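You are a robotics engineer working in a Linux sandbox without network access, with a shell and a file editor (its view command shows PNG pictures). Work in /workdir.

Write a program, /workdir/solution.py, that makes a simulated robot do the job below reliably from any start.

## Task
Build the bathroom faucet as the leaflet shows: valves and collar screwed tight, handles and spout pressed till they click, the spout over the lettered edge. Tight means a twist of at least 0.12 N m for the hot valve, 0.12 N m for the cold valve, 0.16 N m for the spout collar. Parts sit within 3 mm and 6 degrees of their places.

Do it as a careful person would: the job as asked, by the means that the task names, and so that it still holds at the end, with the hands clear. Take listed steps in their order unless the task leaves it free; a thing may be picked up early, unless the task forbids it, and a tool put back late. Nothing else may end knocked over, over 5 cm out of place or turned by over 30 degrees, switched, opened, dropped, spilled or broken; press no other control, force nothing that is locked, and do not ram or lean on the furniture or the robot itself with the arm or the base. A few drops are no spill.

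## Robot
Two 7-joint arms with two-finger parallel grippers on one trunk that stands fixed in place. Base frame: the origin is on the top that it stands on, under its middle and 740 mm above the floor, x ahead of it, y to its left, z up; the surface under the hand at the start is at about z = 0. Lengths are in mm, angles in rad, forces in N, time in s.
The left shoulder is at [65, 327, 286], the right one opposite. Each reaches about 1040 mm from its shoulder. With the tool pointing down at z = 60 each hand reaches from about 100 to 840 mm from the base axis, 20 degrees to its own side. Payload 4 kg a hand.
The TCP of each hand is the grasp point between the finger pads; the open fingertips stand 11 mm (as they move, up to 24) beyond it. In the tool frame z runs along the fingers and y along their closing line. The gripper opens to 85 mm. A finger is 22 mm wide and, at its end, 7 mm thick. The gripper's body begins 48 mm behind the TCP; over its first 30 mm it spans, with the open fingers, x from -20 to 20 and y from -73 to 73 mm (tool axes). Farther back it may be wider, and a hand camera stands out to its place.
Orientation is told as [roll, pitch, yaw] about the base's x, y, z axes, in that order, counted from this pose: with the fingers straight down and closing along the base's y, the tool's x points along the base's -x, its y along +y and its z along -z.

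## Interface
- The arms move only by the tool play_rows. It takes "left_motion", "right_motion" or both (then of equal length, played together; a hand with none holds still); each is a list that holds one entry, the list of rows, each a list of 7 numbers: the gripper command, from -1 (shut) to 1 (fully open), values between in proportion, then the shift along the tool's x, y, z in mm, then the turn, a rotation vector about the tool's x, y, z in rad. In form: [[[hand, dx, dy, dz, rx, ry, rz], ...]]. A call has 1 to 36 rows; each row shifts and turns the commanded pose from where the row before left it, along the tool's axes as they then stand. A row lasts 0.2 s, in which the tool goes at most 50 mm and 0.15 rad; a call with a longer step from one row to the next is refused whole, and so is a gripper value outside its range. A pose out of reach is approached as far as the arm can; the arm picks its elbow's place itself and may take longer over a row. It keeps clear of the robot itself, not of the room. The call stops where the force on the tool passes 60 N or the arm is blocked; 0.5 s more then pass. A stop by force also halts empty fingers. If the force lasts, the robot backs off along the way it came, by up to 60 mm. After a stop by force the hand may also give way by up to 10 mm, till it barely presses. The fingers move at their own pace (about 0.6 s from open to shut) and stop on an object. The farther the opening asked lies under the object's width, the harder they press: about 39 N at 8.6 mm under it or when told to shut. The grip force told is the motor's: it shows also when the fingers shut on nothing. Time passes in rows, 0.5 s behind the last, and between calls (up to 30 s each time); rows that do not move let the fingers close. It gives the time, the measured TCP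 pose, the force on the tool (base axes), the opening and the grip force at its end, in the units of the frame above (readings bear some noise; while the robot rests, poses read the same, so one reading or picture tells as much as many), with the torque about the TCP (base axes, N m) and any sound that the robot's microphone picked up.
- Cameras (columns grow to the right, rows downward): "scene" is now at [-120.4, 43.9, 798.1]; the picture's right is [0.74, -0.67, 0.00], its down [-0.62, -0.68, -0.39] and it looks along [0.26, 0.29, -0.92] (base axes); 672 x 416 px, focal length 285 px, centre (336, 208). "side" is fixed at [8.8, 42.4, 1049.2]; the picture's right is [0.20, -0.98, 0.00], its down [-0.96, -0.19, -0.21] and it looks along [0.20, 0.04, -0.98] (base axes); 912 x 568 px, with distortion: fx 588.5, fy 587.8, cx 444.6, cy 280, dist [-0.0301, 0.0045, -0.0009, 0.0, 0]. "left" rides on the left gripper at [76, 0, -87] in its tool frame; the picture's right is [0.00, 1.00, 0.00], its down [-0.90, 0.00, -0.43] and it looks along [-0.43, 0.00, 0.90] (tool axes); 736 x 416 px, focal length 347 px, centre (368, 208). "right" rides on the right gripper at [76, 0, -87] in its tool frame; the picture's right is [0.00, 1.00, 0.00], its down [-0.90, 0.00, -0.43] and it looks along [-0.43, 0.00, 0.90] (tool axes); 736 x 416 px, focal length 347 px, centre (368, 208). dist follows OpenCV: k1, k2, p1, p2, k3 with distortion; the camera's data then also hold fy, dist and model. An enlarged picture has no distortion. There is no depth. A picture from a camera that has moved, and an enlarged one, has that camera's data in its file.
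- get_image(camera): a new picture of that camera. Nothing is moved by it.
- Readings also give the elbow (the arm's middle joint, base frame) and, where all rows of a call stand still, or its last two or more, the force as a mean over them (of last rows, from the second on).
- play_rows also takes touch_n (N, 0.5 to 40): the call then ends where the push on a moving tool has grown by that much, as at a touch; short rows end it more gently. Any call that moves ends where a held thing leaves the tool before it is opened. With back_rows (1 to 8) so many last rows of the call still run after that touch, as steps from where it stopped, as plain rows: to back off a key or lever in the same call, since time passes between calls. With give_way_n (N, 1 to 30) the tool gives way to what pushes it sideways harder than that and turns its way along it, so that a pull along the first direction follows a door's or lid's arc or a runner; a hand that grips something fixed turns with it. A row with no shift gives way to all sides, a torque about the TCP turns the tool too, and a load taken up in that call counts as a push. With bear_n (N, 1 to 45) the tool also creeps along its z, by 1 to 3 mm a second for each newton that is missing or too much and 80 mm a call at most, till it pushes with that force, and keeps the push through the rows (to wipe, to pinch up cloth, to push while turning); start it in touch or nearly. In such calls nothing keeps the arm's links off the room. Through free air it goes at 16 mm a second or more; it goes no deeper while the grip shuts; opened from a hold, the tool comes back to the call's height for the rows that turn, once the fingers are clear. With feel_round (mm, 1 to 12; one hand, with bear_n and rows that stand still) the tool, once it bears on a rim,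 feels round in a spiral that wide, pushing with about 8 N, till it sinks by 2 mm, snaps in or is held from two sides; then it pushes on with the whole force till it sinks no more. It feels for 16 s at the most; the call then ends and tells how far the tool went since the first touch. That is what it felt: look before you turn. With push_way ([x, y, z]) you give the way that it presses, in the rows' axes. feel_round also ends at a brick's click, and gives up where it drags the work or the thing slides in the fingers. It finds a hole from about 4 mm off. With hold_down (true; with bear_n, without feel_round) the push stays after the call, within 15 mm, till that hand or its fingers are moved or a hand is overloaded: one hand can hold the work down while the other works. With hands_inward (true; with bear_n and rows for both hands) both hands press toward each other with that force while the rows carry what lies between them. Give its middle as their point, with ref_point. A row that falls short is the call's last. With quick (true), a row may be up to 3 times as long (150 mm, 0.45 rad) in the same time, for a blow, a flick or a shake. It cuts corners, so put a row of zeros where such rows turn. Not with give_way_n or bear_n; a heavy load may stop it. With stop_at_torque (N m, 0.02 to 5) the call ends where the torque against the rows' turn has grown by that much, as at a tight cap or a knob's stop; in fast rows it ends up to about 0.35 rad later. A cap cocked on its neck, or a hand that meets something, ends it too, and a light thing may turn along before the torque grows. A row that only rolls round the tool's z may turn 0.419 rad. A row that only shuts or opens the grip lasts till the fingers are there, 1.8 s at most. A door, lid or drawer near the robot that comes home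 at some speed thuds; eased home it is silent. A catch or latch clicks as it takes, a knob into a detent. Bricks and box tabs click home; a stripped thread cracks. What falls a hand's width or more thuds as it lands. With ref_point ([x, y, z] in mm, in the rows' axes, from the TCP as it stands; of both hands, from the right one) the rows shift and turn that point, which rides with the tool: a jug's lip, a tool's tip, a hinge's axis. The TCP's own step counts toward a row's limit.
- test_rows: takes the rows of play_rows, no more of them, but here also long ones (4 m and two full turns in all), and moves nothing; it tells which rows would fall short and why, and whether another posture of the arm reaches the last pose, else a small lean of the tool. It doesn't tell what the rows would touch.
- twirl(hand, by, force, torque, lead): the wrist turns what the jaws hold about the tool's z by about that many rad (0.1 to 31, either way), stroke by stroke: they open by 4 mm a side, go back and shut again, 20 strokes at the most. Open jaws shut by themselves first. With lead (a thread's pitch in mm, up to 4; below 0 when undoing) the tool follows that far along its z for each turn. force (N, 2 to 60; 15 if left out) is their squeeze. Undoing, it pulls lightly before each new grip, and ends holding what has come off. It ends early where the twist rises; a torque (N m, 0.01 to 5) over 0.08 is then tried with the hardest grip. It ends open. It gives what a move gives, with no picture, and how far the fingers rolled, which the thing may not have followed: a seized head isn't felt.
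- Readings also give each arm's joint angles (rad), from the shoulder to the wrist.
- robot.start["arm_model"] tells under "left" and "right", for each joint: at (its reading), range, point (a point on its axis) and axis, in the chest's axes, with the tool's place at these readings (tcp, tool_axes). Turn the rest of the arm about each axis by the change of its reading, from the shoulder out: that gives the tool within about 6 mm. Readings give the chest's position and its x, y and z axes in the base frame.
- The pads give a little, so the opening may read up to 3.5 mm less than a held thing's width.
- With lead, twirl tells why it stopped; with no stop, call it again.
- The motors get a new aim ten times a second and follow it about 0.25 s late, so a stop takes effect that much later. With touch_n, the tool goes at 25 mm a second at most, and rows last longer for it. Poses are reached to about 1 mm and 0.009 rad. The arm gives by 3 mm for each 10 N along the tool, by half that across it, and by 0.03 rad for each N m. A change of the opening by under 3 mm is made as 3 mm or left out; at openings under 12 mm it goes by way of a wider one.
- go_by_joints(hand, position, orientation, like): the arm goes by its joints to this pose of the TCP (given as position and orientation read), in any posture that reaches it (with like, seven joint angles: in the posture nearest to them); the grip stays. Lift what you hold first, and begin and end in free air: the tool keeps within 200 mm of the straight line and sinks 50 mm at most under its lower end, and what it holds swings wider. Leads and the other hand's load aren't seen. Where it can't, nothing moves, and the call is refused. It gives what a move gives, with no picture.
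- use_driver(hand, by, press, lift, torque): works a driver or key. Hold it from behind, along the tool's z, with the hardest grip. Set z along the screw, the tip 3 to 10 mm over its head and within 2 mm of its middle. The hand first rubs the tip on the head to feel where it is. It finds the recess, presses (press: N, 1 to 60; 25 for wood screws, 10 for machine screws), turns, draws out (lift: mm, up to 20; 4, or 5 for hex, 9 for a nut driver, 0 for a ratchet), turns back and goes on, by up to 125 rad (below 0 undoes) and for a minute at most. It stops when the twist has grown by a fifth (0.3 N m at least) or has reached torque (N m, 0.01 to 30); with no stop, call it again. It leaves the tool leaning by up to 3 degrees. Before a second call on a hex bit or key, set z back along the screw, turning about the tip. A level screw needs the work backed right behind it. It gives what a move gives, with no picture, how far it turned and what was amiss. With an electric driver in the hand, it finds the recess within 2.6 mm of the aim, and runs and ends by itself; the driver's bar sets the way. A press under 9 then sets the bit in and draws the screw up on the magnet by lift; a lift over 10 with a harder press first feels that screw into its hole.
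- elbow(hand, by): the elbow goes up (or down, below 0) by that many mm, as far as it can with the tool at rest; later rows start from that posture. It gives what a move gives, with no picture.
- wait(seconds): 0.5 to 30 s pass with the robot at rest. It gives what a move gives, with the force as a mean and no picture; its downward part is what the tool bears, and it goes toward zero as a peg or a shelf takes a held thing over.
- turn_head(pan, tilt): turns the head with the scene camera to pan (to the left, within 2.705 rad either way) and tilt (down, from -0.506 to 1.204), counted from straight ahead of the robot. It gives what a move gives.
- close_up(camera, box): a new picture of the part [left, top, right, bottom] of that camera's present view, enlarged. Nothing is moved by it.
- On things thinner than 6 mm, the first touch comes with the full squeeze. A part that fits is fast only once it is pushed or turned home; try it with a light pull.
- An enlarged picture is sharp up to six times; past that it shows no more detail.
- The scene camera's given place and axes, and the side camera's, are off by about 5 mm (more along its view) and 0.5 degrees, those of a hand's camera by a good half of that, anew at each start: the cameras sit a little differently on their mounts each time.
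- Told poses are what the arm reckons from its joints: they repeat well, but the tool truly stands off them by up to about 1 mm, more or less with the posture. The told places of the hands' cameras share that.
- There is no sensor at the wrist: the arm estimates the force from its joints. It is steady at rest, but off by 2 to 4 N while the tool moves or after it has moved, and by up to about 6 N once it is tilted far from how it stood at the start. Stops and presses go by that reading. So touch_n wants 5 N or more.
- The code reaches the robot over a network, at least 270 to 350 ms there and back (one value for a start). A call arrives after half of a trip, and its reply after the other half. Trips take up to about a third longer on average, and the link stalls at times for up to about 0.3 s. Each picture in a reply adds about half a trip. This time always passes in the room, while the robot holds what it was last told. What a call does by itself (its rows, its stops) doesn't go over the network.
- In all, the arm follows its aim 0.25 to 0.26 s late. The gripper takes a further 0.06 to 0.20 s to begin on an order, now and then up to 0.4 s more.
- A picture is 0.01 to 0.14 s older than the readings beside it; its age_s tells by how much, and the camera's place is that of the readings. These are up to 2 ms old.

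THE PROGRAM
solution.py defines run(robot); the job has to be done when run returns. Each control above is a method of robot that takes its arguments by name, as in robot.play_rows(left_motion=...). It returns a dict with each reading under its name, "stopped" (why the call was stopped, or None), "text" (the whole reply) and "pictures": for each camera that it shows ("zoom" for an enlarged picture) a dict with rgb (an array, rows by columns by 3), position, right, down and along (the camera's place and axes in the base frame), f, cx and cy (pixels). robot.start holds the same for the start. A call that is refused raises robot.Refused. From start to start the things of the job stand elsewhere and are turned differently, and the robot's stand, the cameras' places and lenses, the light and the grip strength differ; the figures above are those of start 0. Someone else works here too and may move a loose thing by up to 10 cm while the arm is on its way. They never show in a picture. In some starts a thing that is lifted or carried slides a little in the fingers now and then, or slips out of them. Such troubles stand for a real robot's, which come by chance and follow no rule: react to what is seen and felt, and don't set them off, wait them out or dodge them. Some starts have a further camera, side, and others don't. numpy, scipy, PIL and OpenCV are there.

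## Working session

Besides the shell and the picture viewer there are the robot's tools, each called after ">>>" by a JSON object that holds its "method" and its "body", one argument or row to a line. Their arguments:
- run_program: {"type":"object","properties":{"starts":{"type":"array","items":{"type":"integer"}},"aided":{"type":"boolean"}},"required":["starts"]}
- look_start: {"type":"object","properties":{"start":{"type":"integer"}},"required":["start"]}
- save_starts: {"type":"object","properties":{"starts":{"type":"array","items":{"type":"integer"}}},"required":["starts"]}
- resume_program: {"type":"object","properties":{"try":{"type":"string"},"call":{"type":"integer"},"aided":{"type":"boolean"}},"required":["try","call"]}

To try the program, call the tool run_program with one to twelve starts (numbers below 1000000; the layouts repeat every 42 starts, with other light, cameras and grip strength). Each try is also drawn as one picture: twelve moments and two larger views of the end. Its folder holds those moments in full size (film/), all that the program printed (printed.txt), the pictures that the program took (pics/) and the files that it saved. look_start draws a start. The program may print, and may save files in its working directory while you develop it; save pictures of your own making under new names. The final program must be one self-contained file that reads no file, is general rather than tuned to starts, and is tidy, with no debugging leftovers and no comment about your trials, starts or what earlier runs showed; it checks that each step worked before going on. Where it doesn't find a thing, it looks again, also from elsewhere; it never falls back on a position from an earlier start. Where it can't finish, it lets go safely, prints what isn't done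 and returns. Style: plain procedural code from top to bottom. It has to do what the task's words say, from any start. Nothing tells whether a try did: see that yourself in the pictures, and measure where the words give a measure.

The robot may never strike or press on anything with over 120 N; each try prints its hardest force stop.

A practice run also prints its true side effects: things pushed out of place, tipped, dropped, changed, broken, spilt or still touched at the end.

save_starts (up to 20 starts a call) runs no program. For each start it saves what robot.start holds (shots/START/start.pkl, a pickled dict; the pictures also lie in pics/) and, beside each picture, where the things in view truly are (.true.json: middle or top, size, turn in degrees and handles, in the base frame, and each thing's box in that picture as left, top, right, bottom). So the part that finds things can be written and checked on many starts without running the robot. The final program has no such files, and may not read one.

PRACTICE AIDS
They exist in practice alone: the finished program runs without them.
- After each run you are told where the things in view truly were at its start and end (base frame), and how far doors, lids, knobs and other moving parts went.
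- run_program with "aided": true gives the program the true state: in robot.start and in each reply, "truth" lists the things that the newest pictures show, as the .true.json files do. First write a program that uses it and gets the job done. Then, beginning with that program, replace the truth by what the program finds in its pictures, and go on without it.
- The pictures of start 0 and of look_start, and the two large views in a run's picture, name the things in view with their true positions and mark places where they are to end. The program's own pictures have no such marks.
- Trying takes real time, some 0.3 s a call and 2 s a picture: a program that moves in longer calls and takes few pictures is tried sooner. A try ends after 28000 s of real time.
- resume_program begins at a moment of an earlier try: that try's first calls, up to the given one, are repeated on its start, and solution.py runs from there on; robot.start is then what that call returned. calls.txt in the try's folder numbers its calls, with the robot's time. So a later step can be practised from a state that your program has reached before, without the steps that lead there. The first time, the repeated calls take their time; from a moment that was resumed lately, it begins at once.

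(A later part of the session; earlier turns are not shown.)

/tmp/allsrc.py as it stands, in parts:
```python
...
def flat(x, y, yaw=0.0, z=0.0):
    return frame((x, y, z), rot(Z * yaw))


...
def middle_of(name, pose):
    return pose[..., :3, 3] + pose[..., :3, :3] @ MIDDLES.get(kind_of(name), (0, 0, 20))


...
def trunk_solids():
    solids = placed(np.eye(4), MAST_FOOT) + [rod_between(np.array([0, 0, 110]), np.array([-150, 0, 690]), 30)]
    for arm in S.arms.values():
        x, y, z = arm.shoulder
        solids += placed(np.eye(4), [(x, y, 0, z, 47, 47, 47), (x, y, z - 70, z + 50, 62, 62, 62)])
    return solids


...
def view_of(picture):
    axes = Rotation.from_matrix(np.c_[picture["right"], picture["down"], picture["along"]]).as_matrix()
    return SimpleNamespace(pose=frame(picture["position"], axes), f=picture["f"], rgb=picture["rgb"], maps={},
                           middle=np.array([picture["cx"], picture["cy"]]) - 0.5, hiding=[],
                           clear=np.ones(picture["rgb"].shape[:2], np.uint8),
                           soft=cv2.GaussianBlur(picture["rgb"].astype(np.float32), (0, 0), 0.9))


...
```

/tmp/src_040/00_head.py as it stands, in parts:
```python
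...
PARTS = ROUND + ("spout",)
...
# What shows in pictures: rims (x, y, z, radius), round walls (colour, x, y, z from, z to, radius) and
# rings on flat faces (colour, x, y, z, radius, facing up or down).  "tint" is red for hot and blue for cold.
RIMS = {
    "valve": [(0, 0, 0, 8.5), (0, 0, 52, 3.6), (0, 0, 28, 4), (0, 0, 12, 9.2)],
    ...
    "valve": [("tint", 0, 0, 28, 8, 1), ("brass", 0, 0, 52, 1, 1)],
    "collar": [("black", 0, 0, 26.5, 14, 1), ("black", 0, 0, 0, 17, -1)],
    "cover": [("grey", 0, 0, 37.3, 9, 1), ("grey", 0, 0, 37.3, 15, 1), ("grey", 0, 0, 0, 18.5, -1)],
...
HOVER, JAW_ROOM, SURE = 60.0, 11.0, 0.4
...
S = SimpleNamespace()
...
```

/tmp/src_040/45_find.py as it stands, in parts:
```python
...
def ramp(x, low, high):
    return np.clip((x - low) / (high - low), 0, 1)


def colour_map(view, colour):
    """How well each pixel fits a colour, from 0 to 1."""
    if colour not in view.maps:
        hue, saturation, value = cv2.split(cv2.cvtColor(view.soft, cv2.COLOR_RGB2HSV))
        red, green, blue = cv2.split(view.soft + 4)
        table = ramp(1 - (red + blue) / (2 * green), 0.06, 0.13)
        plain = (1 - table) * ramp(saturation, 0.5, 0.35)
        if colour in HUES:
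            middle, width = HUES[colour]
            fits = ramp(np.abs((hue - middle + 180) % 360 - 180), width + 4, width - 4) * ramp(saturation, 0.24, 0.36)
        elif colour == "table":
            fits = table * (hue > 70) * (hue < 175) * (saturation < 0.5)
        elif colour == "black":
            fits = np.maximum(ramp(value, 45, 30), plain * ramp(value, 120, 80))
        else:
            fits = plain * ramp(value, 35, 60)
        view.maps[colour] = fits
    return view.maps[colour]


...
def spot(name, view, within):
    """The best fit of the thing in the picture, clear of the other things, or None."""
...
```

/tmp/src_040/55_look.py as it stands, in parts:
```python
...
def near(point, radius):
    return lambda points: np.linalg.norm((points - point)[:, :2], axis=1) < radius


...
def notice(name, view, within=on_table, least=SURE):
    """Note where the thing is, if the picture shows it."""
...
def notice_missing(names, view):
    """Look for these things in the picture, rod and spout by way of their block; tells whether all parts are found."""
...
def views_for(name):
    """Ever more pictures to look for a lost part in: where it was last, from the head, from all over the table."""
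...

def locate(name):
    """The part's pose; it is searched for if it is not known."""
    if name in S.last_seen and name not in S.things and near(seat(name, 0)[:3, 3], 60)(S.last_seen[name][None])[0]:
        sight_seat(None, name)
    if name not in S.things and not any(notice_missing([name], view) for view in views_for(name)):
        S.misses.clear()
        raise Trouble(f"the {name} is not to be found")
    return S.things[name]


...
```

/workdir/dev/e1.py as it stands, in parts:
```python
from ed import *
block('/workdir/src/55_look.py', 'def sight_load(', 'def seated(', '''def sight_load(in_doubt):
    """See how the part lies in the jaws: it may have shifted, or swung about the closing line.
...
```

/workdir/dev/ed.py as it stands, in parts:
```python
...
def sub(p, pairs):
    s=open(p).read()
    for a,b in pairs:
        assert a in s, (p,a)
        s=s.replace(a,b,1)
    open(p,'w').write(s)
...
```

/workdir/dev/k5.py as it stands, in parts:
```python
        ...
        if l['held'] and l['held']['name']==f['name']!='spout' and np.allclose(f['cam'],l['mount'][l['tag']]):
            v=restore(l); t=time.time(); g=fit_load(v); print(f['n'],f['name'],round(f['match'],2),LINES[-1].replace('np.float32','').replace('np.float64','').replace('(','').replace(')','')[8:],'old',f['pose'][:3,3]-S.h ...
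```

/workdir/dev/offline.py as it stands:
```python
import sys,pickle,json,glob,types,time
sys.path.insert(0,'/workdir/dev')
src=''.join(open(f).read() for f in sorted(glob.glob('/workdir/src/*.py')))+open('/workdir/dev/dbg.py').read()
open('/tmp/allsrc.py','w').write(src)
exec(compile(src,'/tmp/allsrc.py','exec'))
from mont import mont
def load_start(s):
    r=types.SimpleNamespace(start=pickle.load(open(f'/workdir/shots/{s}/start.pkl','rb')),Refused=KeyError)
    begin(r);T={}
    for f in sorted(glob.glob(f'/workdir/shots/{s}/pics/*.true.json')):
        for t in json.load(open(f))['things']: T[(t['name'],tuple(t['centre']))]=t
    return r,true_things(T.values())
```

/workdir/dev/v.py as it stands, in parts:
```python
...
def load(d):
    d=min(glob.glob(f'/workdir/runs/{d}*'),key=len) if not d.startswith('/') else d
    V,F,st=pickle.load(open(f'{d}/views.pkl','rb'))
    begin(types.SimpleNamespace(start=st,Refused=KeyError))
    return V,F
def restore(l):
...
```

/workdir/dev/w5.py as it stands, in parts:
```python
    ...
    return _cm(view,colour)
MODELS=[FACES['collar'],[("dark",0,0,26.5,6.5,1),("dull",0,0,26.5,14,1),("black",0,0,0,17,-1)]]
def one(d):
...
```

```bash
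cd /workdir/dev; cat > w6.py <<'E'
import pickle,numpy as np
R=pickle.load(open('/tmp/w5.pkl','rb'))
for head in (1,0):
    r=[x for x in R if x[2]==head and x[3]]
    for k in range(4,len(R[0]),4):
        q=np.array([x[k] for x in r]); f=np.array([x[k+2] for x in R if x[2]==head])
        print('head' if head else 'hand',k,len(r),'found',(q>.4).sum(),'pct',np.percentile(q,[5,25,50]).round(2),'false top',np.sort(f)[::-1][:6].round(2))
for x in R:
    if x[3] and ((x[4]>.4)!=(x[-4]>.4)): print(x[0],x[1],x[2],round(x[4],2),round(x[5]),round(x[-4],2),round(x[-3]))
for x in R:
    if x[-2]>.3 or x[6]>.3: print('F',x[0],x[1],x[2],round(x[6],2),round(x[-2],2),x[-1])
E
python3 w6.py
```

```text
head 4 45 found 38 pct [0.13 0.6  0.67] false top [0.44 0.39 0.37 0.33 0.27 0.25]
head 8 45 found 0 pct [0. 0. 0.] false top [0.66 0.62 0.56 0.54 0.52 0.49]
hand 4 156 found 110 pct [0.   0.06 0.63] false top [0.45 0.23 0.21 0.15 0.15 0.13]
hand 8 156 found 1 pct [0. 0. 0.] false top [0.63 0.58 0.58 0.58 0.53 0.51]
026_start1 012_zoom.json True 0.72 3 0 -1
026_start1 141_left.json False 0.57 4 0.21 4
026_start1 211_right.json False 0.46 4 0.19 4
026_start10 012_zoom.json True 0.56 15 0 -1
026_start10 023_zoom.json False 0.7 5 0 -1
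026_start10 043_zoom.json False 0.71 2 0 -1
026_start10 066_zoom.json False 0.62 5 0 -1
026_start10 074_zoom.json False 0.59 6 0 -1
026_start10 221_right.json False 0.65 3 0 -1
026_start10 222_zoom.json False 0.67 3 0 -1
026_start16 012_zoom.json True 0.7 2 0 -1
026_start16 058_left.json False 0.69 5 0 -1
026_start16 264_left.json False 0.69 3 0 -1
026_start16 265_zoom.json False 0.72 3 0 -1
026_start3 013_zoom.json True 0.6 2 0 -1
026_start3 097_zoom.json False 0.73 1 0 -1
026_start3 153_right.json False 0.65 3 0 -1
026_start3 238_left.json False 0.69 2 0 -1
026_start35 013_zoom.json True 0.71 7 0 -1
026_start35 015_zoom.json True 0.65 7 0 -1
026_start35 145_right.json False 0.63 6 0 -1
026_start35 212_left.json False 0.69 2 0 -1
026_start35 213_zoom.json False 0.72 2 0 -1
026_start4 038_zoom.json False 0.7 4 0 -1
026_start4 062_right.json False 0.69 1 0 -1
026_start4 167_zoom.json False 0.82 7 0 -1
026_start4 223_left.json False 0.61 5 0 -1
026_start4 224_zoom.json False 0.68 5 0 -1
026_start41 012_zoom.json True 0.67 2 0.2 2
026_start41 013_zoom.json True 0.7 1 0.21 1
026_start41 236_left.json False 0.44 2 0 -1
026_start41 237_zoom.json False 0.48 2 0 -1
026_start7 059_left.json False 0.65 2 0 -1
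028_start66 011_zoom.json True 0.69 8 0 -1
028_start66 059_left.json False 0.63 2 0 -1
028_start66 248_left.json False 0.62 5 0 -1
028_start66 249_zoom.json False 0.73 4 0 -1
028_start67 013_zoom.json True 0.68 6 0 -1
028_start67 015_zoom.json True 0.74 6 0 -1
028_start67 227_left.json False 0.61 3 0 -1
028_start67 228_zoom.json False 0.69 3 0 -1
028_start68 013_zoom.json True 0.66 8 0 -1
028_start68 086_zoom.json False 0.64 1 0 -1
028_start68 216_right.json False 0.62 6 0 -1
028_start68 217_zoom.json False 0.7 6 0 -1
028_start69 013_zoom.json True 0.59 3 0 -1
028_start69 216_left.json False 0.67 3 0 -1
028_start69 218_zoom.json False 0.71 3 0 -1
028_start70 012_zoom.json True 0.7 6 0 -1
028_start70 014_zoom.json True 0.69 6 0 -1
028_start70 026_zoom.json False 0.74 3 0 -1
028_start70 029_zoom.json False 0.78 3 0 -1
028_start70 043_zoom.json False 0.71 3 0 -1
028_start70 046_zoom.json False 0.69 7 0 -1
028_start70 126_left.json False 0.7 3 0 -1
028_start70 213_right.json False 0.66 5 0 -1
028_start70 214_zoom.json False 0.71 5 0 -1
028_start76 013_zoom.json True 0.63 10 0 -1
028_start76 015_zoom.json True 0.63 10 0 -1
028_start76 230_right.json False 0.68 4 0 -1
028_start76 231_zoom.json False 0.7 4 0 -1
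028_start78 012_zoom.json True 0.69 3 0 -1
028_start78 014_zoom.json True 0.71 3 0 -1
028_start78 053_left.json False 0.79 4 0 -1
028_start78 060_left.json False 0.8 3 0 -1
028_start78 222_left.json False 0.66 2 0 -1
028_start78 223_zoom.json False 0.69 2 0 -1
029_start102 059_left.json False 0.58 4 0 -1
029_start102 106_zoom.json False 0.64 6 0 -1
029_start105 026_zoom.json False 0.65 1 0 -1
029_start105 035_zoom.json False 0.66 1 0 -1
029_start105 049_zoom.json False 0.58 3 0 -1
029_start105 052_zoom.json False 0.64 3 0 -1
029_start105 096_zoom.json False 0.63 2 0 -1
029_start105 142_zoom.json False 0.62 2 0 -1
029_start105 199_zoom.json False 0.62 3 0 -1
029_start114 013_zoom.json True 0.56 2 0 -1
029_start114 014_zoom.json True 0.54 2 0 -1
029_start114 154_right.json False 0.63 1 0 -1
029_start114 160_right.json False 0.72 4 0 -1
029_start114 227_right.json False 0.7 4 0 -1
029_start114 228_zoom.json False 0.72 4 0 -1
029_start117 013_zoom.json True 0.68 12 0 -1
029_start117 015_zoom.json True 0.75 12 0 -1
029_start117 228_left.json False 0.69 1 0 -1
029_start117 229_zoom.json False 0.72 1 0 -1
029_start79 058_left.json False 0.64 5 0 -1
029_start79 062_left.json False 0.57 4 0.2 6
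029_start84 012_zoom.json True 0.6 10 0 -1
029_start84 060_left.json False 0.61 3 0 -1
029_start84 083_zoom.json False 0.57 4 0 -1
029_start84 144_left.json False 0.66 5 0.19 41
029_start84 153_left.json False 0.65 6 0.03 39
029_start84 230_right.json False 0.6 1 0 -1
029_start84 231_zoom.json False 0.62 1 0 -1
029_start86 013_zoom.json True 0.7 4 0 -1
029_start86 196_left.json False 0.69 2 0 -1
029_start86 197_zoom.json False 0.73 2 0 -1
029_start89 013_zoom.json True 0.68 14 0 -1
029_start89 235_left.json False 0.61 3 0.16 2
029_start89 236_zoom.json False 0.62 3 0.22 3
029_start93 012_zoom.json True 0.66 12 0 -1
029_start93 014_zoom.json True 0.67 13 0 -1
029_start93 062_left.json False 0.8 4 0.2 4
029_start93 226_left.json False 0.65 3 0 -1
029_start93 227_zoom.json False 0.73 3 0 -1
029_start95 012_zoom.json True 0.67 12 0 -1
029_start95 233_left.json False 0.59 3 0 -1
029_start95 234_zoom.json False 0.58 4 0 -1
029_start96 013_zoom.json True 0.69 7 0 -1
029_start96 118_zoom.json False 0.54 5 0 -1
029_start96 227_left.json False 0.78 3 0 -1
029_start96 228_zoom.json False 0.85 3 0 -1
040_start108 012_zoom.json True 0.63 8 0 -1
040_start108 014_zoom.json True 0.64 8 0 -1
040_start108 060_left.json False 0.72 5 0 -1
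040_start108 252_left.json False 0.74 3 0 -1
040_start108 253_zoom.json False 0.81 3 0 -1
040_start126 012_zoom.json True 0.68 7 0 -1
040_start126 060_left.json False 0.65 1 0 -1
040_start126 083_zoom.json False 0.71 1 0 -1
040_start126 219_right.json False 0.63 1 0 -1
040_start126 220_zoom.json False 0.67 1 0 -1
040_start81 012_zoom.json True 0.65 10 0 -1
040_start81 069_zoom.json False 0.74 2 0 -1
040_start81 070_zoom.json False 0.72 1 0 -1
040_start81 199_left.json False 0.6 3 0 -1
040_start81 200_zoom.json False 0.6 3 0 -1
040_start82 013_zoom.json True 0.7 6 0 -1
040_start82 015_zoom.json True 0.71 6 0 -1
040_start82 244_right.json False 0.65 2 0 -1
040_start82 245_zoom.json False 0.68 3 0 -1
040_start85 012_zoom.json True 0.7 9 0 -1
040_start85 047_right.json False 0.66 1 0 -1
040_start85 217_right.json False 0.71 3 0.2 2
040_start85 218_zoom.json False 0.77 2 0.2 2
040_start87 014_zoom.json True 0.69 6 0 -1
040_start87 100_zoom.json False 0.58 4 0 -1
040_start87 244_right.json False 0.72 5 0 -1
040_start88 041_zoom.json False 0.58 1 0 -1
040_start88 064_right.json False 0.78 4 0 -1
040_start88 066_right.json False 0.71 4 0 -1
040_start88 079_right.json False 0.65 3 0 -1
040_start88 172_zoom.json False 0.61 9 0 -1
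040_start91 059_left.json False 0.6 2 0 -1
040_start91 225_right.json False 0.81 3 0 -1
040_start91 226_zoom.json False 0.88 3 0 -1
F 026_start1 012_zoom.json True 0 0.47 [448. 298.  14.]
F 026_start1 211_right.json False 0.0 0.45 [384. 112.  13.]
F 026_start10 012_zoom.json True 0 0.35 [427.  66.  13.]
F 026_start10 026_zoom.json False 0.03 0.41 [436.  72.  13.]
F 026_start16 012_zoom.json True 0 0.36 [442. 457.  13.]
F 026_start16 014_zoom.json True 0 0.31 [441. 457.  13.]
F 026_start16 058_left.json False 0 0.44 [321. 628.  13.]
F 026_start16 185_left.json False 0.0 0.63 [313.  10.  13.]
F 026_start3 012_zoom.json True 0.25 0.39 [145. 135.  13.]
F 026_start35 013_zoom.json True 0 0.37 [401.  85.  13.]
F 026_start35 015_zoom.json True 0 0.46 [402.  85.  13.]
F 026_start35 025_zoom.json False 0.0 0.34 [390.  79.  13.]
F 026_start35 145_right.json False 0.01 0.33 [331. 315.  15.]
F 026_start35 212_left.json False 0.0 0.39 [328. 309.  14.]
F 026_start35 213_zoom.json False 0 0.4 [330. 310.  14.]
F 026_start4 012_zoom.json True 0.27 0.66 [ 443. -188.   13.]
F 026_start4 013_zoom.json True 0.22 0.39 [193. 123.  13.]
F 026_start4 055_zoom.json False 0.12 0.44 [ 447. -187.   13.]
F 026_start41 012_zoom.json True 0.0 0.54 [ 475. -143.   13.]
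F 026_start41 013_zoom.json True 0.0 0.52 [ 362. -225.   13.]
F 026_start41 039_zoom.json False 0 0.51 [ 458. -143.   14.]
F 026_start7 012_zoom.json True 0 0.34 [492. -40.  13.]
F 026_start7 014_zoom.json True 0 0.31 [490. -39.  13.]
F 026_start7 067_right.json False 0.01 0.31 [195. 156.  13.]
F 028_start66 011_zoom.json True 0 0.37 [303. 262.  13.]
F 028_start66 013_zoom.json True 0 0.48 [304. 262.  13.]
F 028_start66 059_left.json False 0.0 0.36 [246. 529.  14.]
F 028_start67 013_zoom.json True 0 0.4 [416. 126.  14.]
F 028_start67 015_zoom.json True 0 0.35 [435. 414.  14.]
F 028_start67 162_right.json False 0.0 0.53 [ 306. -147.   12.]
F 028_start68 013_zoom.json True 0 0.34 [410.  38.  13.]
F 028_start68 018_zoom.json False 0 0.32 [406.  29.  13.]
F 028_start69 013_zoom.json True 0 0.44 [393. 299.  13.]
F 028_start69 014_zoom.json True 0 0.32 [203. 200.  12.]
F 028_start69 019_zoom.json False 0.0 0.58 [193.  49.  13.]
F 028_start69 036_zoom.json False 0 0.4 [199. 203.  13.]
F 028_start69 228_zoom.json False 0.03 0.4 [198. 198.  13.]
F 028_start69 278_right.json False 0.02 0.48 [383. 298.  13.]
F 028_start70 012_zoom.json True 0 0.31 [397. 359.  13.]
F 028_start70 014_zoom.json True 0 0.45 [398. 359.  14.]
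F 028_start70 274_zoom.json False 0.45 0 None
F 028_start76 013_zoom.json True 0 0.33 [414. 180.  14.]
F 028_start76 015_zoom.json True 0 0.38 [415. 180.  13.]
F 028_start76 043_zoom.json False 0 0.58 [215. 272.  12.]
F 028_start76 119_zoom.json False 0 0.36 [463. 324.  14.]
F 028_start78 012_zoom.json True 0.08 0.35 [399. 252.  13.]
F 028_start78 014_zoom.json True 0 0.48 [399. 252.  13.]
F 028_start78 019_zoom.json False 0 0.43 [401. 246.  14.]
F 028_start78 025_zoom.json False 0.0 0.4 [397. 255.  15.]
F 029_start102 013_zoom.json True 0 0.41 [314. 524.  13.]
F 029_start102 014_zoom.json True 0 0.41 [ 46. 244.  13.]
F 029_start102 052_zoom.json False 0.04 0.36 [ 34. 239.  14.]
F 029_start102 059_left.json False 0.02 0.45 [313. 508.  13.]
F 029_start105 199_zoom.json False 0 0.51 [  4. 202.  12.]
F 029_start114 172_zoom.json False 0 0.58 [ 233. -179.   13.]
F 029_start114 227_right.json False 0.04 0.47 [ 44. 132.  14.]
F 029_start117 013_zoom.json True 0 0.46 [ 83. 238.  13.]
F 029_start117 014_zoom.json True 0.44 0.45 [ 83. 238.  13.]
F 029_start117 228_left.json False 0.0 0.4 [298. 288.  14.]
F 029_start79 012_zoom.json True 0 0.38 [387. 491.  13.]
F 029_start79 014_zoom.json True 0 0.4 [388. 492.  12.]
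F 029_start79 058_left.json False 0.01 0.36 [278. 605.  13.]
F 029_start84 012_zoom.json True 0.39 0.36 [120. 136.  13.]
F 029_start84 013_zoom.json True 0.37 0.37 [119. 136.  14.]
F 029_start84 043_zoom.json False 0 0.36 [114. 144.  14.]
F 029_start84 048_zoom.json False 0 0.45 [113. 130.  13.]
F 029_start84 060_left.json False 0 0.34 [298. 539.  13.]
F 029_start84 183_zoom.json False 0.06 0.37 [119. 134.  13.]
F 029_start86 013_zoom.json True 0.15 0.31 [199. 258.  13.]
F 029_start89 013_zoom.json True 0 0.41 [147. 190.  12.]
F 029_start89 014_zoom.json True 0 0.35 [147. 190.  13.]
F 029_start89 041_zoom.json False 0.0 0.34 [144. 173.  14.]
F 029_start89 260_zoom.json False 0 0.36 [135. 176.  13.]
F 029_start95 012_zoom.json True 0 0.39 [363. 175.  13.]
F 029_start95 073_right.json False 0.02 0.48 [375.  76.  13.]
F 029_start95 233_left.json False 0.0 0.42 [294. 326.  14.]
F 029_start95 294_right.json False 0 0.38 [374.  76.  13.]
F 029_start96 013_zoom.json True 0 0.33 [371. 408.  13.]
F 029_start96 015_zoom.json True 0 0.35 [372. 407.  13.]
F 040_start108 012_zoom.json True 0 0.4 [306. 266.  13.]
F 040_start108 014_zoom.json True 0 0.48 [306. 266.  13.]
F 040_start108 060_left.json False 0 0.4 [252. 529.  13.]
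F 040_start126 012_zoom.json True 0 0.32 [301. 549.  14.]
F 040_start126 043_zoom.json False 0 0.39 [114. 137.  14.]
F 040_start126 060_left.json False 0.0 0.42 [296. 536.  12.]
F 040_start126 165_zoom.json False 0 0.42 [ 92. 154.  12.]
F 040_start81 014_zoom.json True 0 0.3 [505. 286.  13.]
F 040_start81 266_zoom.json False 0.21 0.32 [493. 280.  14.]
F 040_start82 013_zoom.json True 0 0.38 [204.  54.  13.]
F 040_start82 014_zoom.json True 0 0.36 [204.  54.  14.]
F 040_start82 015_zoom.json True 0 0.33 [370. 312.  14.]
F 040_start82 047_zoom.json False 0 0.43 [198.  64.  13.]
F 040_start83 014_zoom.json True 0 0.56 [ 478. -142.   13.]
F 040_start83 015_zoom.json True 0.01 0.49 [ 364. -226.   13.]
F 040_start83 040_zoom.json False 0 0.48 [ 472. -148.   14.]
F 040_start85 012_zoom.json True 0.33 0.43 [134. 124.  13.]
F 040_start85 217_right.json False 0.0 0.36 [388. 115.  12.]
F 040_start87 013_zoom.json True 0 0.31 [147. 125.  13.]
F 040_start87 157_right.json False 0.09 0.34 [221.  69.  16.]
F 040_start88 014_zoom.json True 0 0.62 [ 443. -192.   13.]
F 040_start88 015_zoom.json True 0 0.37 [193. 117.  13.]
F 040_start88 066_right.json False 0 0.37 [438.  92.  14.]
F 040_start88 070_right.json False 0.0 0.32 [203. 126.  14.]
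F 040_start91 012_zoom.json True 0 0.37 [491. -44.  13.]
F 040_start91 014_zoom.json True 0 0.37 [486. -44.  15.]
```

```bash
cd /workdir/dev; python3 - <<'E'
s=open('w5.py').read()
s=s.replace("MODELS=[","import offline; offline.colour_map=colour_map\nMODELS=[")
open('w5.py','w').write(s)
s=open('w6.py').read()
s=s[:s.index("for x in R:\n    if x[3]")]+'''
print([(x[0],x[1][:3],round(x[4],2),round(x[-4],2),round(x[-3])) for x in R if x[3] and ((x[4]>.4)!=(x[-4]>.4))][:25])
print([(x[0],x[1][:3],round(x[6],2),round(x[-2],2)) for x in R if x[-2]>.33][:20])
'''
open('w6.py','w').write(s)
E
OMP_NUM_THREADS=1 OPENBLAS_NUM_THREADS=1 timeout 570 python3 w5.py 026 028 029 040; python3 w6.py | sed 's/np.float64//g'
```

```text
479
head 4 45 found 38 pct [0.08 0.6  0.67] false top [0.45 0.39 0.37 0.33 0.27 0.25]
head 8 45 found 44 pct [0.56 0.63 0.69] false top [0.37 0.36 0.31 0.25 0.24 0.22]
hand 4 156 found 110 pct [0.   0.06 0.63] false top [0.27 0.23 0.22 0.22 0.14 0.13]
hand 8 156 found 112 pct [0.   0.07 0.65] false top [0.26 0.25 0.23 0.21 0.21 0.21]
[('026_start1', '212', (0.36), (0.75), 4), ('026_start4', '012', (0.25), (0.72), 3), ('026_start4', '013', (0.05), (0.69), 3), ('029_start79', '083', (0.08), (0.6), 4), ('040_start83', '014', (0.29), (0.61), 2), ('040_start83', '015', (0.32), (0.6), 1), ('040_start88', '014', (0.11), (0.71), 5), ('040_start88', '015', (0.08), (0.67), 5)]
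[('029_start84', '012', (0.39), (0.36)), ('029_start84', '013', (0.37), (0.37))]
```

```bash
cd /workdir/dev; python3 - <<'E'
from ed import *
sub('src/00_head.py',[('''    "collar": [("black", 0, 0, 26.5, 14, 1), ("black", 0, 0, 0, 17, -1)],''','''    "collar": [("dark", 0, 0, 26.5, 6.5, 1), ("dull", 0, 0, 26.5, 14, 1), ("black", 0, 0, 0, 17, -1)],'''),
('''"tint" is red for hot and blue for cold.
''','''"tint" is red for hot and blue for cold;
# "dull" is a black that glare may turn grey.
''')])
sub('src/45_find.py',[('''        else:
            fits = plain * ramp(value, 35, 60)
''','''        elif colour == "dull":
            fits = np.maximum(colour_map(view, "black"), colour_map(view, "grey"))
        elif colour == "dark":
            fits = ramp(value, 90, 60)
        else:
            fits = plain * ramp(value, 35, 60)
''')])
sub('src/55_look.py',[('''def locate(name):''','''def claim(name, view):
    """Look for the part also where later ones are thought to be: it takes a place that it fits clearly better."""
    if notice_missing([name], view):
        return True
    for rival in [thing for thing in PARTS[PARTS.index(name) + 1:] if thing in S.things and thing not in S.done]:
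        pose = S.things.pop(rival)
        within = near(middle_of(rival, pose), 30)
        theirs = spot(rival, view, within)
        if notice(name, view, within, max(SURE, theirs.quality + 0.1 if theirs else 0)):
            return True
        S.things[rival] = pose
    return False


def locate(name):'''),
('not any(notice_missing([name], view) for view in views_for(name))','not any(claim(name, view) for view in views_for(name))')])
E
cat > w7.py <<'E'
from v import *
import json
V,F=load('041_start88')
def pic(f):
    j=json.load(open(f'/workdir/runs/040_start88/pics/{f}.json')); j['rgb']=cv2.imread(f'/workdir/runs/040_start88/pics/{f}.png')[...,::-1].copy(); return view_of(j)
for f in '064_right 066_right 079_right 224_zoom 262_left 267_left'.split():
    for name in ('collar','hot valve','first cover'):
        restore(V[25]); S.things.pop('collar'); S.things['second cover']=flat(369,-175)
        if name!='collar': S.things['collar']=flat(372,-179); S.things['second cover']=flat(193,123); S.things.pop(name)
        S.toppled={name}
        v=pic(f); v.hiding=trunk_solids(); before=set(S.things); t=time.time()
        ok=claim(name,v)
        print(f,name,ok,ok and middle_of(name,S.things[name]).round(),'dropped',before-set(S.things),round(time.time()-t,1))
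E
python3 w7.py; OMP_NUM_THREADS=1 OPENBLAS_NUM_THREADS=1 timeout 500 python3 w3.py 026 027 028 029 040 | grep -i "collar\|FALSE"
```

```text
064_right collar True [ 374. -182.   12.] dropped {'second cover'} 3.9
064_right hot valve False False dropped set() 6.8
064_right first cover True [501.  -1.  46.] dropped set() 1.7
066_right collar True [ 374. -182.   14.] dropped {'second cover'} 3.2
066_right hot valve False False dropped set() 6.1
066_right first cover True [437.  82.  20.] dropped set() 1.7
079_right collar True [ 372. -182.   13.] dropped {'second cover'} 2.7
079_right hot valve False False dropped set() 6.1
079_right first cover False False dropped set() 3.8
224_zoom collar True [ 369. -183.   13.] dropped {'second cover'} 3.0
224_zoom hot valve False False dropped set() 6.3
224_zoom first cover True [400.  -9.  56.] dropped set() 1.2
262_left collar True [ 371. -180.   13.] dropped {'second cover'} 3.2
262_left hot valve False False dropped set() 5.7
262_left first cover True [435.  87.  21.] dropped set() 1.8
267_left collar True [ 368. -188.   13.] dropped {'second cover'} 3.7
267_left hot valve False False dropped set() 6.7
267_left first cover True [535.   3.  56.] dropped set() 1.8
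026_start7 ['MISS collar']
029_start102 ['MISS collar']
040_start81 ['FALSE hot valve at [306. 574.  12.] near collar 159 (no truth)']
040_start91 ['MISS collar']
```

```bash
cd /workdir/dev; python3 final.py; cp ../solution.py /tmp/solution_042.py; rm -rf /tmp/src_042; cp -r ../src /tmp/src_042
```

```text
unused top: []
rare S attrs ['posts', 'head']
2024 lines
```

>>> {"method": "run_program", "body": {
  "starts": [88,125,128,129,130,131,135,136,142,147,154,161]
}}

```text
start 88: the program ran to its end; ended at 1036 s after 393 calls; force stops 0; side effects: none; picture: runs/042_start88/film.png
truly, at the start (base frame, mm): valve cover middle [435.0, 84.0, 19.0], turned 12.0 degrees; valve cover middle [193.0, 123.0, 19.0], turned 151.0 degrees; plug rod middle [762.0, -9.0, 41.0], turned -18.0 degrees; hot valve middle [591.0, 108.0, 12.0], turned -64.0 degrees; hot faucet handle middle [447.0, -189.0, 13.0], turned -56.0 degrees; cold valve middle [221.0, 42.0, 12.0], turned -2.0 degrees; cold faucet handle middle [737.0, -193.0, 13.0], turned -73.0 degrees; spout collar middle [372.0, -179.0, 13.0], turned -160.0 degrees; faucet spout middle [679.0, -20.0, 80.0], turned -18.0 degrees; leaflet middle [578.0, 264.0, 133.0], turned 4.0 degrees; valve block middle [235.0, -88.0, 10.0], turned 0.0 degrees; spout block middle [723.0, 3.0, 17.0], turned -18.0 degrees
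truly, at the end (base frame, mm): valve cover middle [395.0, -48.0, 57.0], turned 12.0 degrees; valve cover middle [545.0, -48.0, 57.0], turned 106.0 degrees; plug rod middle [470.0, -10.0, 74.0], turned -3.0 degrees; hot valve middle [395.0, -48.0, 66.0], turned -135.0 degrees; hot faucet handle middle [395.0, -48.0, 90.0], turned -26.0 degrees; cold valve middle [545.0, -48.0, 66.0], turned 0.0 degrees; cold faucet handle middle [545.0, -48.0, 90.0], turned -57.0 degrees; spout collar middle [470.0, -48.0, 52.0], turned -131.0 degrees; faucet spout middle [470.0, -82.0, 111.0], turned 1.0 degrees
The faucet is built.

start 125: the program ran to its end; ended at 1357 s after 476 calls; force stops 0; side effects: none; picture: runs/042_start125/film.png
truly, at the start (base frame, mm): valve cover middle [466.0, -139.0, 19.0], turned -35.0 degrees; valve cover middle [355.0, -221.0, 19.0], turned -154.0 degrees; plug rod middle [720.0, -36.0, 41.0], turned 24.0 degrees; hot valve middle [479.0, 79.0, 12.0], turned 123.0 degrees; hot faucet handle middle [585.0, 65.0, 13.0], turned 87.0 degrees; cold valve middle [319.0, -72.0, 12.0], turned -161.0 degrees; cold faucet handle middle [789.0, -226.0, 13.0], turned -83.0 degrees; spout collar middle [270.0, -189.0, 13.0], turned -6.0 degrees; faucet spout middle [665.0, -99.0, 80.0], turned 24.0 degrees; leaflet middle [446.0, 291.0, 133.0], turned 1.0 degrees; valve block middle [235.0, -88.0, 10.0], turned 0.0 degrees; spout block middle [683.0, -53.0, 17.0], turned 24.0 degrees
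truly, at the end (base frame, mm): valve cover middle [395.0, -48.0, 57.0], turned -80.0 degrees; valve cover middle [545.0, -48.0, 57.0], turned -49.0 degrees; plug rod middle [470.0, -10.0, 74.0], turned 38.0 degrees; hot valve middle [395.0, -48.0, 66.0], turned 121.0 degrees; hot faucet handle middle [395.0, -48.0, 90.0], turned 72.0 degrees; cold valve middle [545.0, -48.0, 66.0], turned 60.0 degrees; cold faucet handle middle [545.0, -48.0, 90.0], turned -97.0 degrees; spout collar middle [470.0, -48.0, 52.0], turned 25.0 degrees; faucet spout middle [470.0, -82.0, 111.0], turned 0.0 degrees
The faucet is built.

start 128: the program ran to its end; ended at 2134 s after 667 calls; force stops 0; side effects: none; picture: runs/042_start128/film.png
truly, at the start (base frame, mm): valve cover middle [191.0, 251.0, 19.0], turned -94.0 degrees; valve cover middle [94.0, 235.0, 19.0], turned 144.0 degrees; plug rod middle [375.0, -202.0, 41.0], turned -59.0 degrees; hot valve middle [165.0, 125.0, 12.0], turned -98.0 degrees; hot faucet handle middle [457.0, 148.0, 13.0], turned -86.0 degrees; cold valve middle [378.0, 250.0, 12.0], turned -79.0 degrees; cold faucet handle middle [112.0, -61.0, 13.0], turned 1.0 degrees; spout collar middle [370.0, 368.0, 13.0], turned 150.0 degrees; faucet spout middle [306.0, -155.0, 80.0], turned -59.0 degrees; leaflet middle [610.0, 51.0, 133.0], turned -92.0 degrees; valve block middle [262.0, 315.0, 10.0], turned -90.0 degrees; spout block middle [355.0, -167.0, 17.0], turned -59.0 degrees
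truly, at the end (base frame, mm): valve cover middle [302.0, 155.0, 57.0], turned -109.0 degrees; valve cover middle [302.0, 5.0, 57.0], turned -141.0 degrees; plug rod middle [340.0, 80.0, 74.0], turned -13.0 degrees; hot valve middle [302.0, 155.0, 66.0], turned -135.0 degrees; hot faucet handle middle [302.0, 155.0, 90.0], turned -70.0 degrees; cold valve middle [302.0, 5.0, 66.0], turned -119.0 degrees; cold faucet handle middle [302.0, 5.0, 90.0], turned 31.0 degrees; spout collar middle [302.0, 80.0, 52.0], turned 90.0 degrees; faucet spout middle [268.0, 79.0, 111.0], turned -88.0 degrees
The faucet is built.

start 129: the program ran to its end; ended at 1155 s after 433 calls; force stops 0; side effects: none; picture: runs/042_start129/film.png
truly, at the start (base frame, mm): valve cover middle [141.0, 129.0, 19.0], turned -169.0 degrees; valve cover middle [221.0, 76.0, 19.0], turned 176.0 degrees; plug rod middle [658.0, -24.0, 41.0], turned -22.0 degrees; hot valve middle [271.0, -180.0, 12.0], turned -2.0 degrees; hot faucet handle middle [381.0, 131.0, 13.0], turned 160.0 degrees; cold valve middle [65.0, 105.0, 12.0], turned -32.0 degrees; cold faucet handle middle [741.0, -164.0, 13.0], turned -138.0 degrees; spout collar middle [137.0, -15.0, 13.0], turned 57.0 degrees; faucet spout middle [575.0, -29.0, 80.0], turned -22.0 degrees; leaflet middle [446.0, 295.0, 133.0], turned -7.0 degrees; spout block middle [621.0, -9.0, 17.0], turned -22.0 degrees
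truly, at the end (base frame, mm): valve cover middle [445.0, -48.0, 57.0], turned 146.0 degrees; valve cover middle [296.0, -48.0, 57.0], turned 146.0 degrees; plug rod middle [370.0, -10.0, 74.0], turned -22.0 degrees; hot valve middle [295.0, -48.0, 66.0], turned 30.0 degrees; hot faucet handle middle [295.0, -48.0, 90.0], turned 145.0 degrees; cold valve middle [445.0, -48.0, 66.0], turned -149.0 degrees; cold faucet handle middle [445.0, -48.0, 90.0], turned -123.0 degrees; spout collar middle [370.0, -48.0, 52.0], turned 151.0 degrees; faucet spout middle [369.0, -82.0, 111.0], turned -1.0 degrees
The faucet is built.

start 130: the program ran to its end; ended at 1043 s after 393 calls; force stops 0; side effects: none; picture: runs/042_start130/film.png
truly, at the start (base frame, mm): valve cover middle [435.0, 84.0, 19.0], turned 12.0 degrees; valve cover middle [193.0, 123.0, 19.0], turned 151.0 degrees; plug rod middle [762.0, -9.0, 41.0], turned -18.0 degrees; hot valve middle [591.0, 108.0, 12.0], turned -64.0 degrees; hot faucet handle middle [447.0, -189.0, 13.0], turned -56.0 degrees; cold valve middle [221.0, 42.0, 12.0], turned -2.0 degrees; cold faucet handle middle [737.0, -193.0, 13.0], turned -73.0 degrees; spout collar middle [372.0, -179.0, 13.0], turned -160.0 degrees; faucet spout middle [679.0, -20.0, 80.0], turned -18.0 degrees; leaflet middle [578.0, 264.0, 133.0], turned 4.0 degrees; valve block middle [235.0, -88.0, 10.0], turned 0.0 degrees
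truly, at the end (base frame, mm): valve cover middle [395.0, -48.0, 57.0], turned 11.0 degrees; valve cover middle [545.0, -48.0, 57.0], turned 106.0 degrees; plug rod middle [470.0, -10.0, 74.0], turned -1.0 degrees; hot valve middle [395.0, -48.0, 66.0], turned -129.0 degrees; hot faucet handle middle [395.0, -48.0, 90.0], turned -26.0 degrees; cold valve middle [545.0, -48.0, 66.0], turned 1.0 degrees; cold faucet handle middle [545.0, -48.0, 90.0], turned -59.0 degrees; spout collar middle [470.0, -48.0, 52.0], turned -130.0 degrees; faucet spout middle [470.0, -82.0, 111.0], turned -1.0 degrees
The faucet is built.

start 131: the program ran to its end; ended at 1190 s after 465 calls; force stops 0; side effects: none; picture: runs/042_start131/film.png
truly, at the start (base frame, mm): valve cover middle [150.0, 177.0, 19.0], turned 151.0 degrees; valve cover middle [414.0, 307.0, 19.0], turned 145.0 degrees; plug rod middle [293.0, -85.0, 41.0], turned -85.0 degrees; hot valve middle [377.0, 155.0, 18.0], turned -94.0 degrees; hot faucet handle middle [435.0, 80.0, 13.0], turned 15.0 degrees; cold valve middle [144.0, 308.0, 12.0], turned 151.0 degrees; cold faucet handle middle [64.0, 186.0, 13.0], turned -38.0 degrees; spout collar middle [443.0, 488.0, 13.0], turned 102.0 degrees; faucet spout middle [251.0, -13.0, 80.0], turned -85.0 degrees; spout block middle [289.0, -45.0, 17.0], turned -85.0 degrees; leaflet middle [613.0, 229.0, 133.0], turned -97.0 degrees; valve block middle [262.0, 415.0, 10.0], turned -90.0 degrees
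truly, at the end (base frame, mm): valve cover middle [302.0, 255.0, 57.0], turned 121.0 degrees; valve cover middle [302.0, 105.0, 57.0], turned 110.0 degrees; plug rod middle [340.0, 180.0, 74.0], turned -70.0 degrees; hot valve middle [302.0, 255.0, 66.0], turned 131.0 degrees; hot faucet handle middle [302.0, 255.0, 90.0], turned 30.0 degrees; cold valve middle [302.0, 105.0, 66.0], turned -132.0 degrees; cold faucet handle middle [302.0, 105.0, 90.0], turned -68.0 degrees; spout collar middle [302.0, 180.0, 52.0], turned 43.0 degrees; faucet spout middle [268.0, 180.0, 111.0], turned -91.0 degrees
The faucet is built.

start 135: the program ran to its end; ended at 1118 s after 422 calls; force stops 0; side effects: none; picture: runs/042_start135/film.png
truly, at the start (base frame, mm): valve cover middle [159.0, 556.0, 19.0], turned 59.0 degrees; valve cover middle [395.0, 548.0, 19.0], turned 42.0 degrees; plug rod middle [415.0, -103.0, 41.0], turned -91.0 degrees; hot valve middle [408.0, 332.0, 12.0], turned 96.0 degrees; hot faucet handle middle [469.0, 172.0, 13.0], turned -55.0 degrees; cold valve middle [122.0, 255.0, 12.0], turned -22.0 degrees; cold faucet handle middle [260.0, -95.0, 13.0], turned -163.0 degrees; spout collar middle [449.0, 435.0, 13.0], turned -42.0 degrees; faucet spout middle [381.0, -27.0, 80.0], turned -91.0 degrees; spout block middle [416.0, -63.0, 17.0], turned -91.0 degrees; leaflet middle [628.0, 282.0, 133.0], turned -89.0 degrees; valve block middle [262.0, 465.0, 10.0], turned -90.0 degrees
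truly, at the end (base frame, mm): valve cover middle [303.0, 155.0, 57.0], turned -45.0 degrees; valve cover middle [302.0, 305.0, 57.0], turned 11.0 degrees; plug rod middle [340.0, 231.0, 74.0], turned -61.0 degrees; hot valve middle [302.0, 305.0, 66.0], turned -135.0 degrees; hot faucet handle middle [302.0, 305.0, 90.0], turned -27.0 degrees; cold valve middle [302.0, 155.0, 66.0], turned -73.0 degrees; cold faucet handle middle [302.0, 155.0, 90.0], turned -147.0 degrees; spout collar middle [302.0, 230.0, 52.0], turned -101.0 degrees; faucet spout middle [268.0, 230.0, 111.0], turned -90.0 degrees
The faucet is built.

start 136: the program ran to its end; ended at 1072 s after 392 calls; force stops 0; side effects: none; picture: runs/042_start136/film.png
truly, at the start (base frame, mm): valve cover middle [377.0, 236.0, 19.0], turned -59.0 degrees; valve cover middle [436.0, 74.0, 19.0], turned -23.0 degrees; plug rod middle [387.0, -192.0, 41.0], turned -64.0 degrees; hot valve middle [395.0, 385.0, 12.0], turned 166.0 degrees; hot faucet handle middle [240.0, -254.0, 13.0], turned -98.0 degrees; cold valve middle [217.0, -20.0, 12.0], turned 35.0 degrees; cold faucet handle middle [480.0, 5.0, 13.0], turned -120.0 degrees; spout collar middle [168.0, 186.0, 13.0], turned 170.0 degrees; faucet spout middle [322.0, -140.0, 80.0], turned -64.0 degrees; spout block middle [370.0, -156.0, 17.0], turned -64.0 degrees; leaflet middle [661.0, 82.0, 133.0], turned -90.0 degrees; valve block middle [262.0, 315.0, 10.0], turned -90.0 degrees
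truly, at the end (base frame, mm): valve cover middle [302.0, 5.0, 57.0], turned -134.0 degrees; valve cover middle [302.0, 155.0, 57.0], turned -8.0 degrees; plug rod middle [340.0, 80.0, 74.0], turned -19.0 degrees; hot valve middle [302.0, 155.0, 66.0], turned -167.0 degrees; hot faucet handle middle [302.0, 155.0, 90.0], turned -53.0 degrees; cold valve middle [302.0, 5.0, 66.0], turned -60.0 degrees; cold faucet handle middle [302.0, 5.0, 90.0], turned -105.0 degrees; spout collar middle [302.0, 80.0, 52.0], turned 157.0 degrees; faucet spout middle [268.0, 81.0, 111.0], turned -91.0 degrees
The faucet is built.

start 142: the program ran to its end; ended at 1102 s after 425 calls; force stops 0; side effects: none; picture: runs/042_start142/film.png
truly, at the start (base frame, mm): valve cover middle [313.0, 617.0, 19.0], turned 121.0 degrees; valve cover middle [432.0, 448.0, 19.0], turned 79.0 degrees; plug rod middle [413.0, 21.0, 41.0], turned -105.0 degrees; hot valve middle [172.0, 280.0, 12.0], turned -83.0 degrees; hot faucet handle middle [314.0, 12.0, 13.0], turned 177.0 degrees; cold valve middle [180.0, 368.0, 12.0], turned -157.0 degrees; cold faucet handle middle [208.0, 7.0, 13.0], turned -93.0 degrees; spout collar middle [358.0, 512.0, 13.0], turned -91.0 degrees; faucet spout middle [397.0, 103.0, 80.0], turned -105.0 degrees; spout block middle [423.0, 60.0, 17.0], turned -105.0 degrees; leaflet middle [623.0, 174.0, 133.0], turned -84.0 degrees; valve block middle [262.0, 465.0, 10.0], turned -90.0 degrees
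truly, at the end (base frame, mm): valve cover middle [302.0, 154.0, 57.0], turned 1.0 degrees; valve cover middle [302.0, 305.0, 57.0], turned 64.0 degrees; plug rod middle [341.0, 231.0, 74.0], turned -88.0 degrees; hot valve middle [302.0, 305.0, 66.0], turned 114.0 degrees; hot faucet handle middle [302.0, 305.0, 90.0], turned -168.0 degrees; cold valve middle [302.0, 155.0, 66.0], turned 102.0 degrees; cold faucet handle middle [302.0, 155.0, 90.0], turned -93.0 degrees; spout collar middle [302.0, 230.0, 52.0], turned -172.0 degrees; faucet spout middle [268.0, 230.0, 111.0], turned -89.0 degrees
The faucet is built.

start 147: the program ran to its end; ended at 1109 s after 422 calls; force stops 0; side effects: none; picture: runs/042_start147/film.png
truly, at the start (base frame, mm): valve cover middle [367.0, 584.0, 19.0], turned 121.0 degrees; valve cover middle [245.0, 612.0, 19.0], turned 4.0 degrees; plug rod middle [310.0, -81.0, 41.0], turned -117.0 degrees; hot valve middle [11.0, 433.0, 12.0], turned -98.0 degrees; hot faucet handle middle [9.0, 199.0, 13.0], turned 29.0 degrees; cold valve middle [264.0, 83.0, 12.0], turned 109.0 degrees; cold faucet handle middle [116.0, -36.0, 13.0], turned -60.0 degrees; spout collar middle [338.0, 303.0, 13.0], turned -112.0 degrees; faucet spout middle [312.0, 3.0, 80.0], turned -117.0 degrees; spout block middle [328.0, -45.0, 17.0], turned -117.0 degrees; leaflet middle [519.0, 260.0, 133.0], turned -92.0 degrees; valve block middle [212.0, 465.0, 10.0], turned -90.0 degrees
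truly, at the end (base frame, mm): valve cover middle [252.0, 305.0, 57.0], turned 91.0 degrees; valve cover middle [253.0, 154.0, 57.0], turned -86.0 degrees; plug rod middle [290.0, 230.0, 74.0], turned -94.0 degrees; hot valve middle [252.0, 305.0, 66.0], turned -87.0 degrees; hot faucet handle middle [252.0, 305.0, 90.0], turned 14.0 degrees; cold valve middle [252.0, 155.0, 66.0], turned 90.0 degrees; cold faucet handle middle [252.0, 155.0, 90.0], turned -90.0 degrees; spout collar middle [252.0, 230.0, 52.0], turned -120.0 degrees; faucet spout middle [218.0, 231.0, 111.0], turned -91.0 degrees
The faucet is built.

start 154: the program ran to its end; ended at 1028 s after 403 calls; force stops 0; side effects: none; picture: runs/042_start154/film.png
truly, at the start (base frame, mm): valve cover middle [345.0, 543.0, 19.0], turned -95.0 degrees; valve cover middle [386.0, 357.0, 19.0], turned 0.0 degrees; plug rod middle [247.0, -142.0, 41.0], turned -122.0 degrees; hot valve middle [186.0, 297.0, 12.0], turned 45.0 degrees; hot faucet handle middle [128.0, 134.0, 13.0], turned -130.0 degrees; cold valve middle [439.0, 425.0, 12.0], turned 78.0 degrees; cold faucet handle middle [405.0, 137.0, 13.0], turned 42.0 degrees; spout collar middle [404.0, 248.0, 13.0], turned -5.0 degrees; faucet spout middle [257.0, -59.0, 80.0], turned -122.0 degrees; spout block middle [268.0, -108.0, 17.0], turned -122.0 degrees; leaflet middle [621.0, 164.0, 133.0], turned -80.0 degrees; valve block middle [262.0, 415.0, 10.0], turned -90.0 degrees
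truly, at the end (base frame, mm): valve cover middle [302.0, 105.0, 57.0], turned -170.0 degrees; valve cover middle [301.0, 256.0, 57.0], turned -14.0 degrees; plug rod middle [340.0, 181.0, 74.0], turned -92.0 degrees; hot valve middle [302.0, 255.0, 66.0], turned 106.0 degrees; hot faucet handle middle [302.0, 255.0, 90.0], turned -130.0 degrees; cold valve middle [302.0, 105.0, 66.0], turned -72.0 degrees; cold faucet handle middle [302.0, 105.0, 90.0], turned 43.0 degrees; spout collar middle [302.0, 180.0, 52.0], turned -5.0 degrees; faucet spout middle [268.0, 180.0, 111.0], turned -91.0 degrees
The faucet is built.

start 161: the program ran to its end; ended at 1342 s after 507 calls; force stops 0; side effects: none; picture: runs/042_start161/film.png
truly, at the start (base frame, mm): valve cover middle [334.0, 305.0, 19.0], turned -68.0 degrees; valve cover middle [395.0, 77.0, 19.0], turned -16.0 degrees; plug rod middle [409.0, -177.0, 41.0], turned -109.0 degrees; hot valve middle [391.0, -11.0, 12.0], turned 148.0 degrees; hot faucet handle middle [280.0, -301.0, 13.0], turned -31.0 degrees; cold valve middle [395.0, 224.0, 12.0], turned 44.0 degrees; cold faucet handle middle [70.0, -197.0, 13.0], turned 91.0 degrees; spout collar middle [404.0, 332.0, 13.0], turned -49.0 degrees; faucet spout middle [400.0, -95.0, 80.0], turned -109.0 degrees; leaflet middle [648.0, 183.0, 133.0], turned -89.0 degrees; spout block middle [422.0, -140.0, 17.0], turned -109.0 degrees
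truly, at the end (base frame, mm): valve cover middle [302.0, 5.0, 57.0], turned -18.0 degrees; valve cover middle [302.0, 156.0, 57.0], turned -30.0 degrees; plug rod middle [340.0, 80.0, 74.0], turned -109.0 degrees; hot valve middle [302.0, 155.0, 66.0], turned -165.0 degrees; hot faucet handle middle [302.0, 155.0, 90.0], turned 14.0 degrees; cold valve middle [302.0, 5.0, 66.0], turned 47.0 degrees; cold faucet handle middle [302.0, 5.0, 90.0], turned 90.0 degrees; spout collar middle [302.0, 80.0, 52.0], turned -105.0 degrees; faucet spout middle [268.0, 80.0, 111.0], turned -90.0 degrees
The faucet is built.
```

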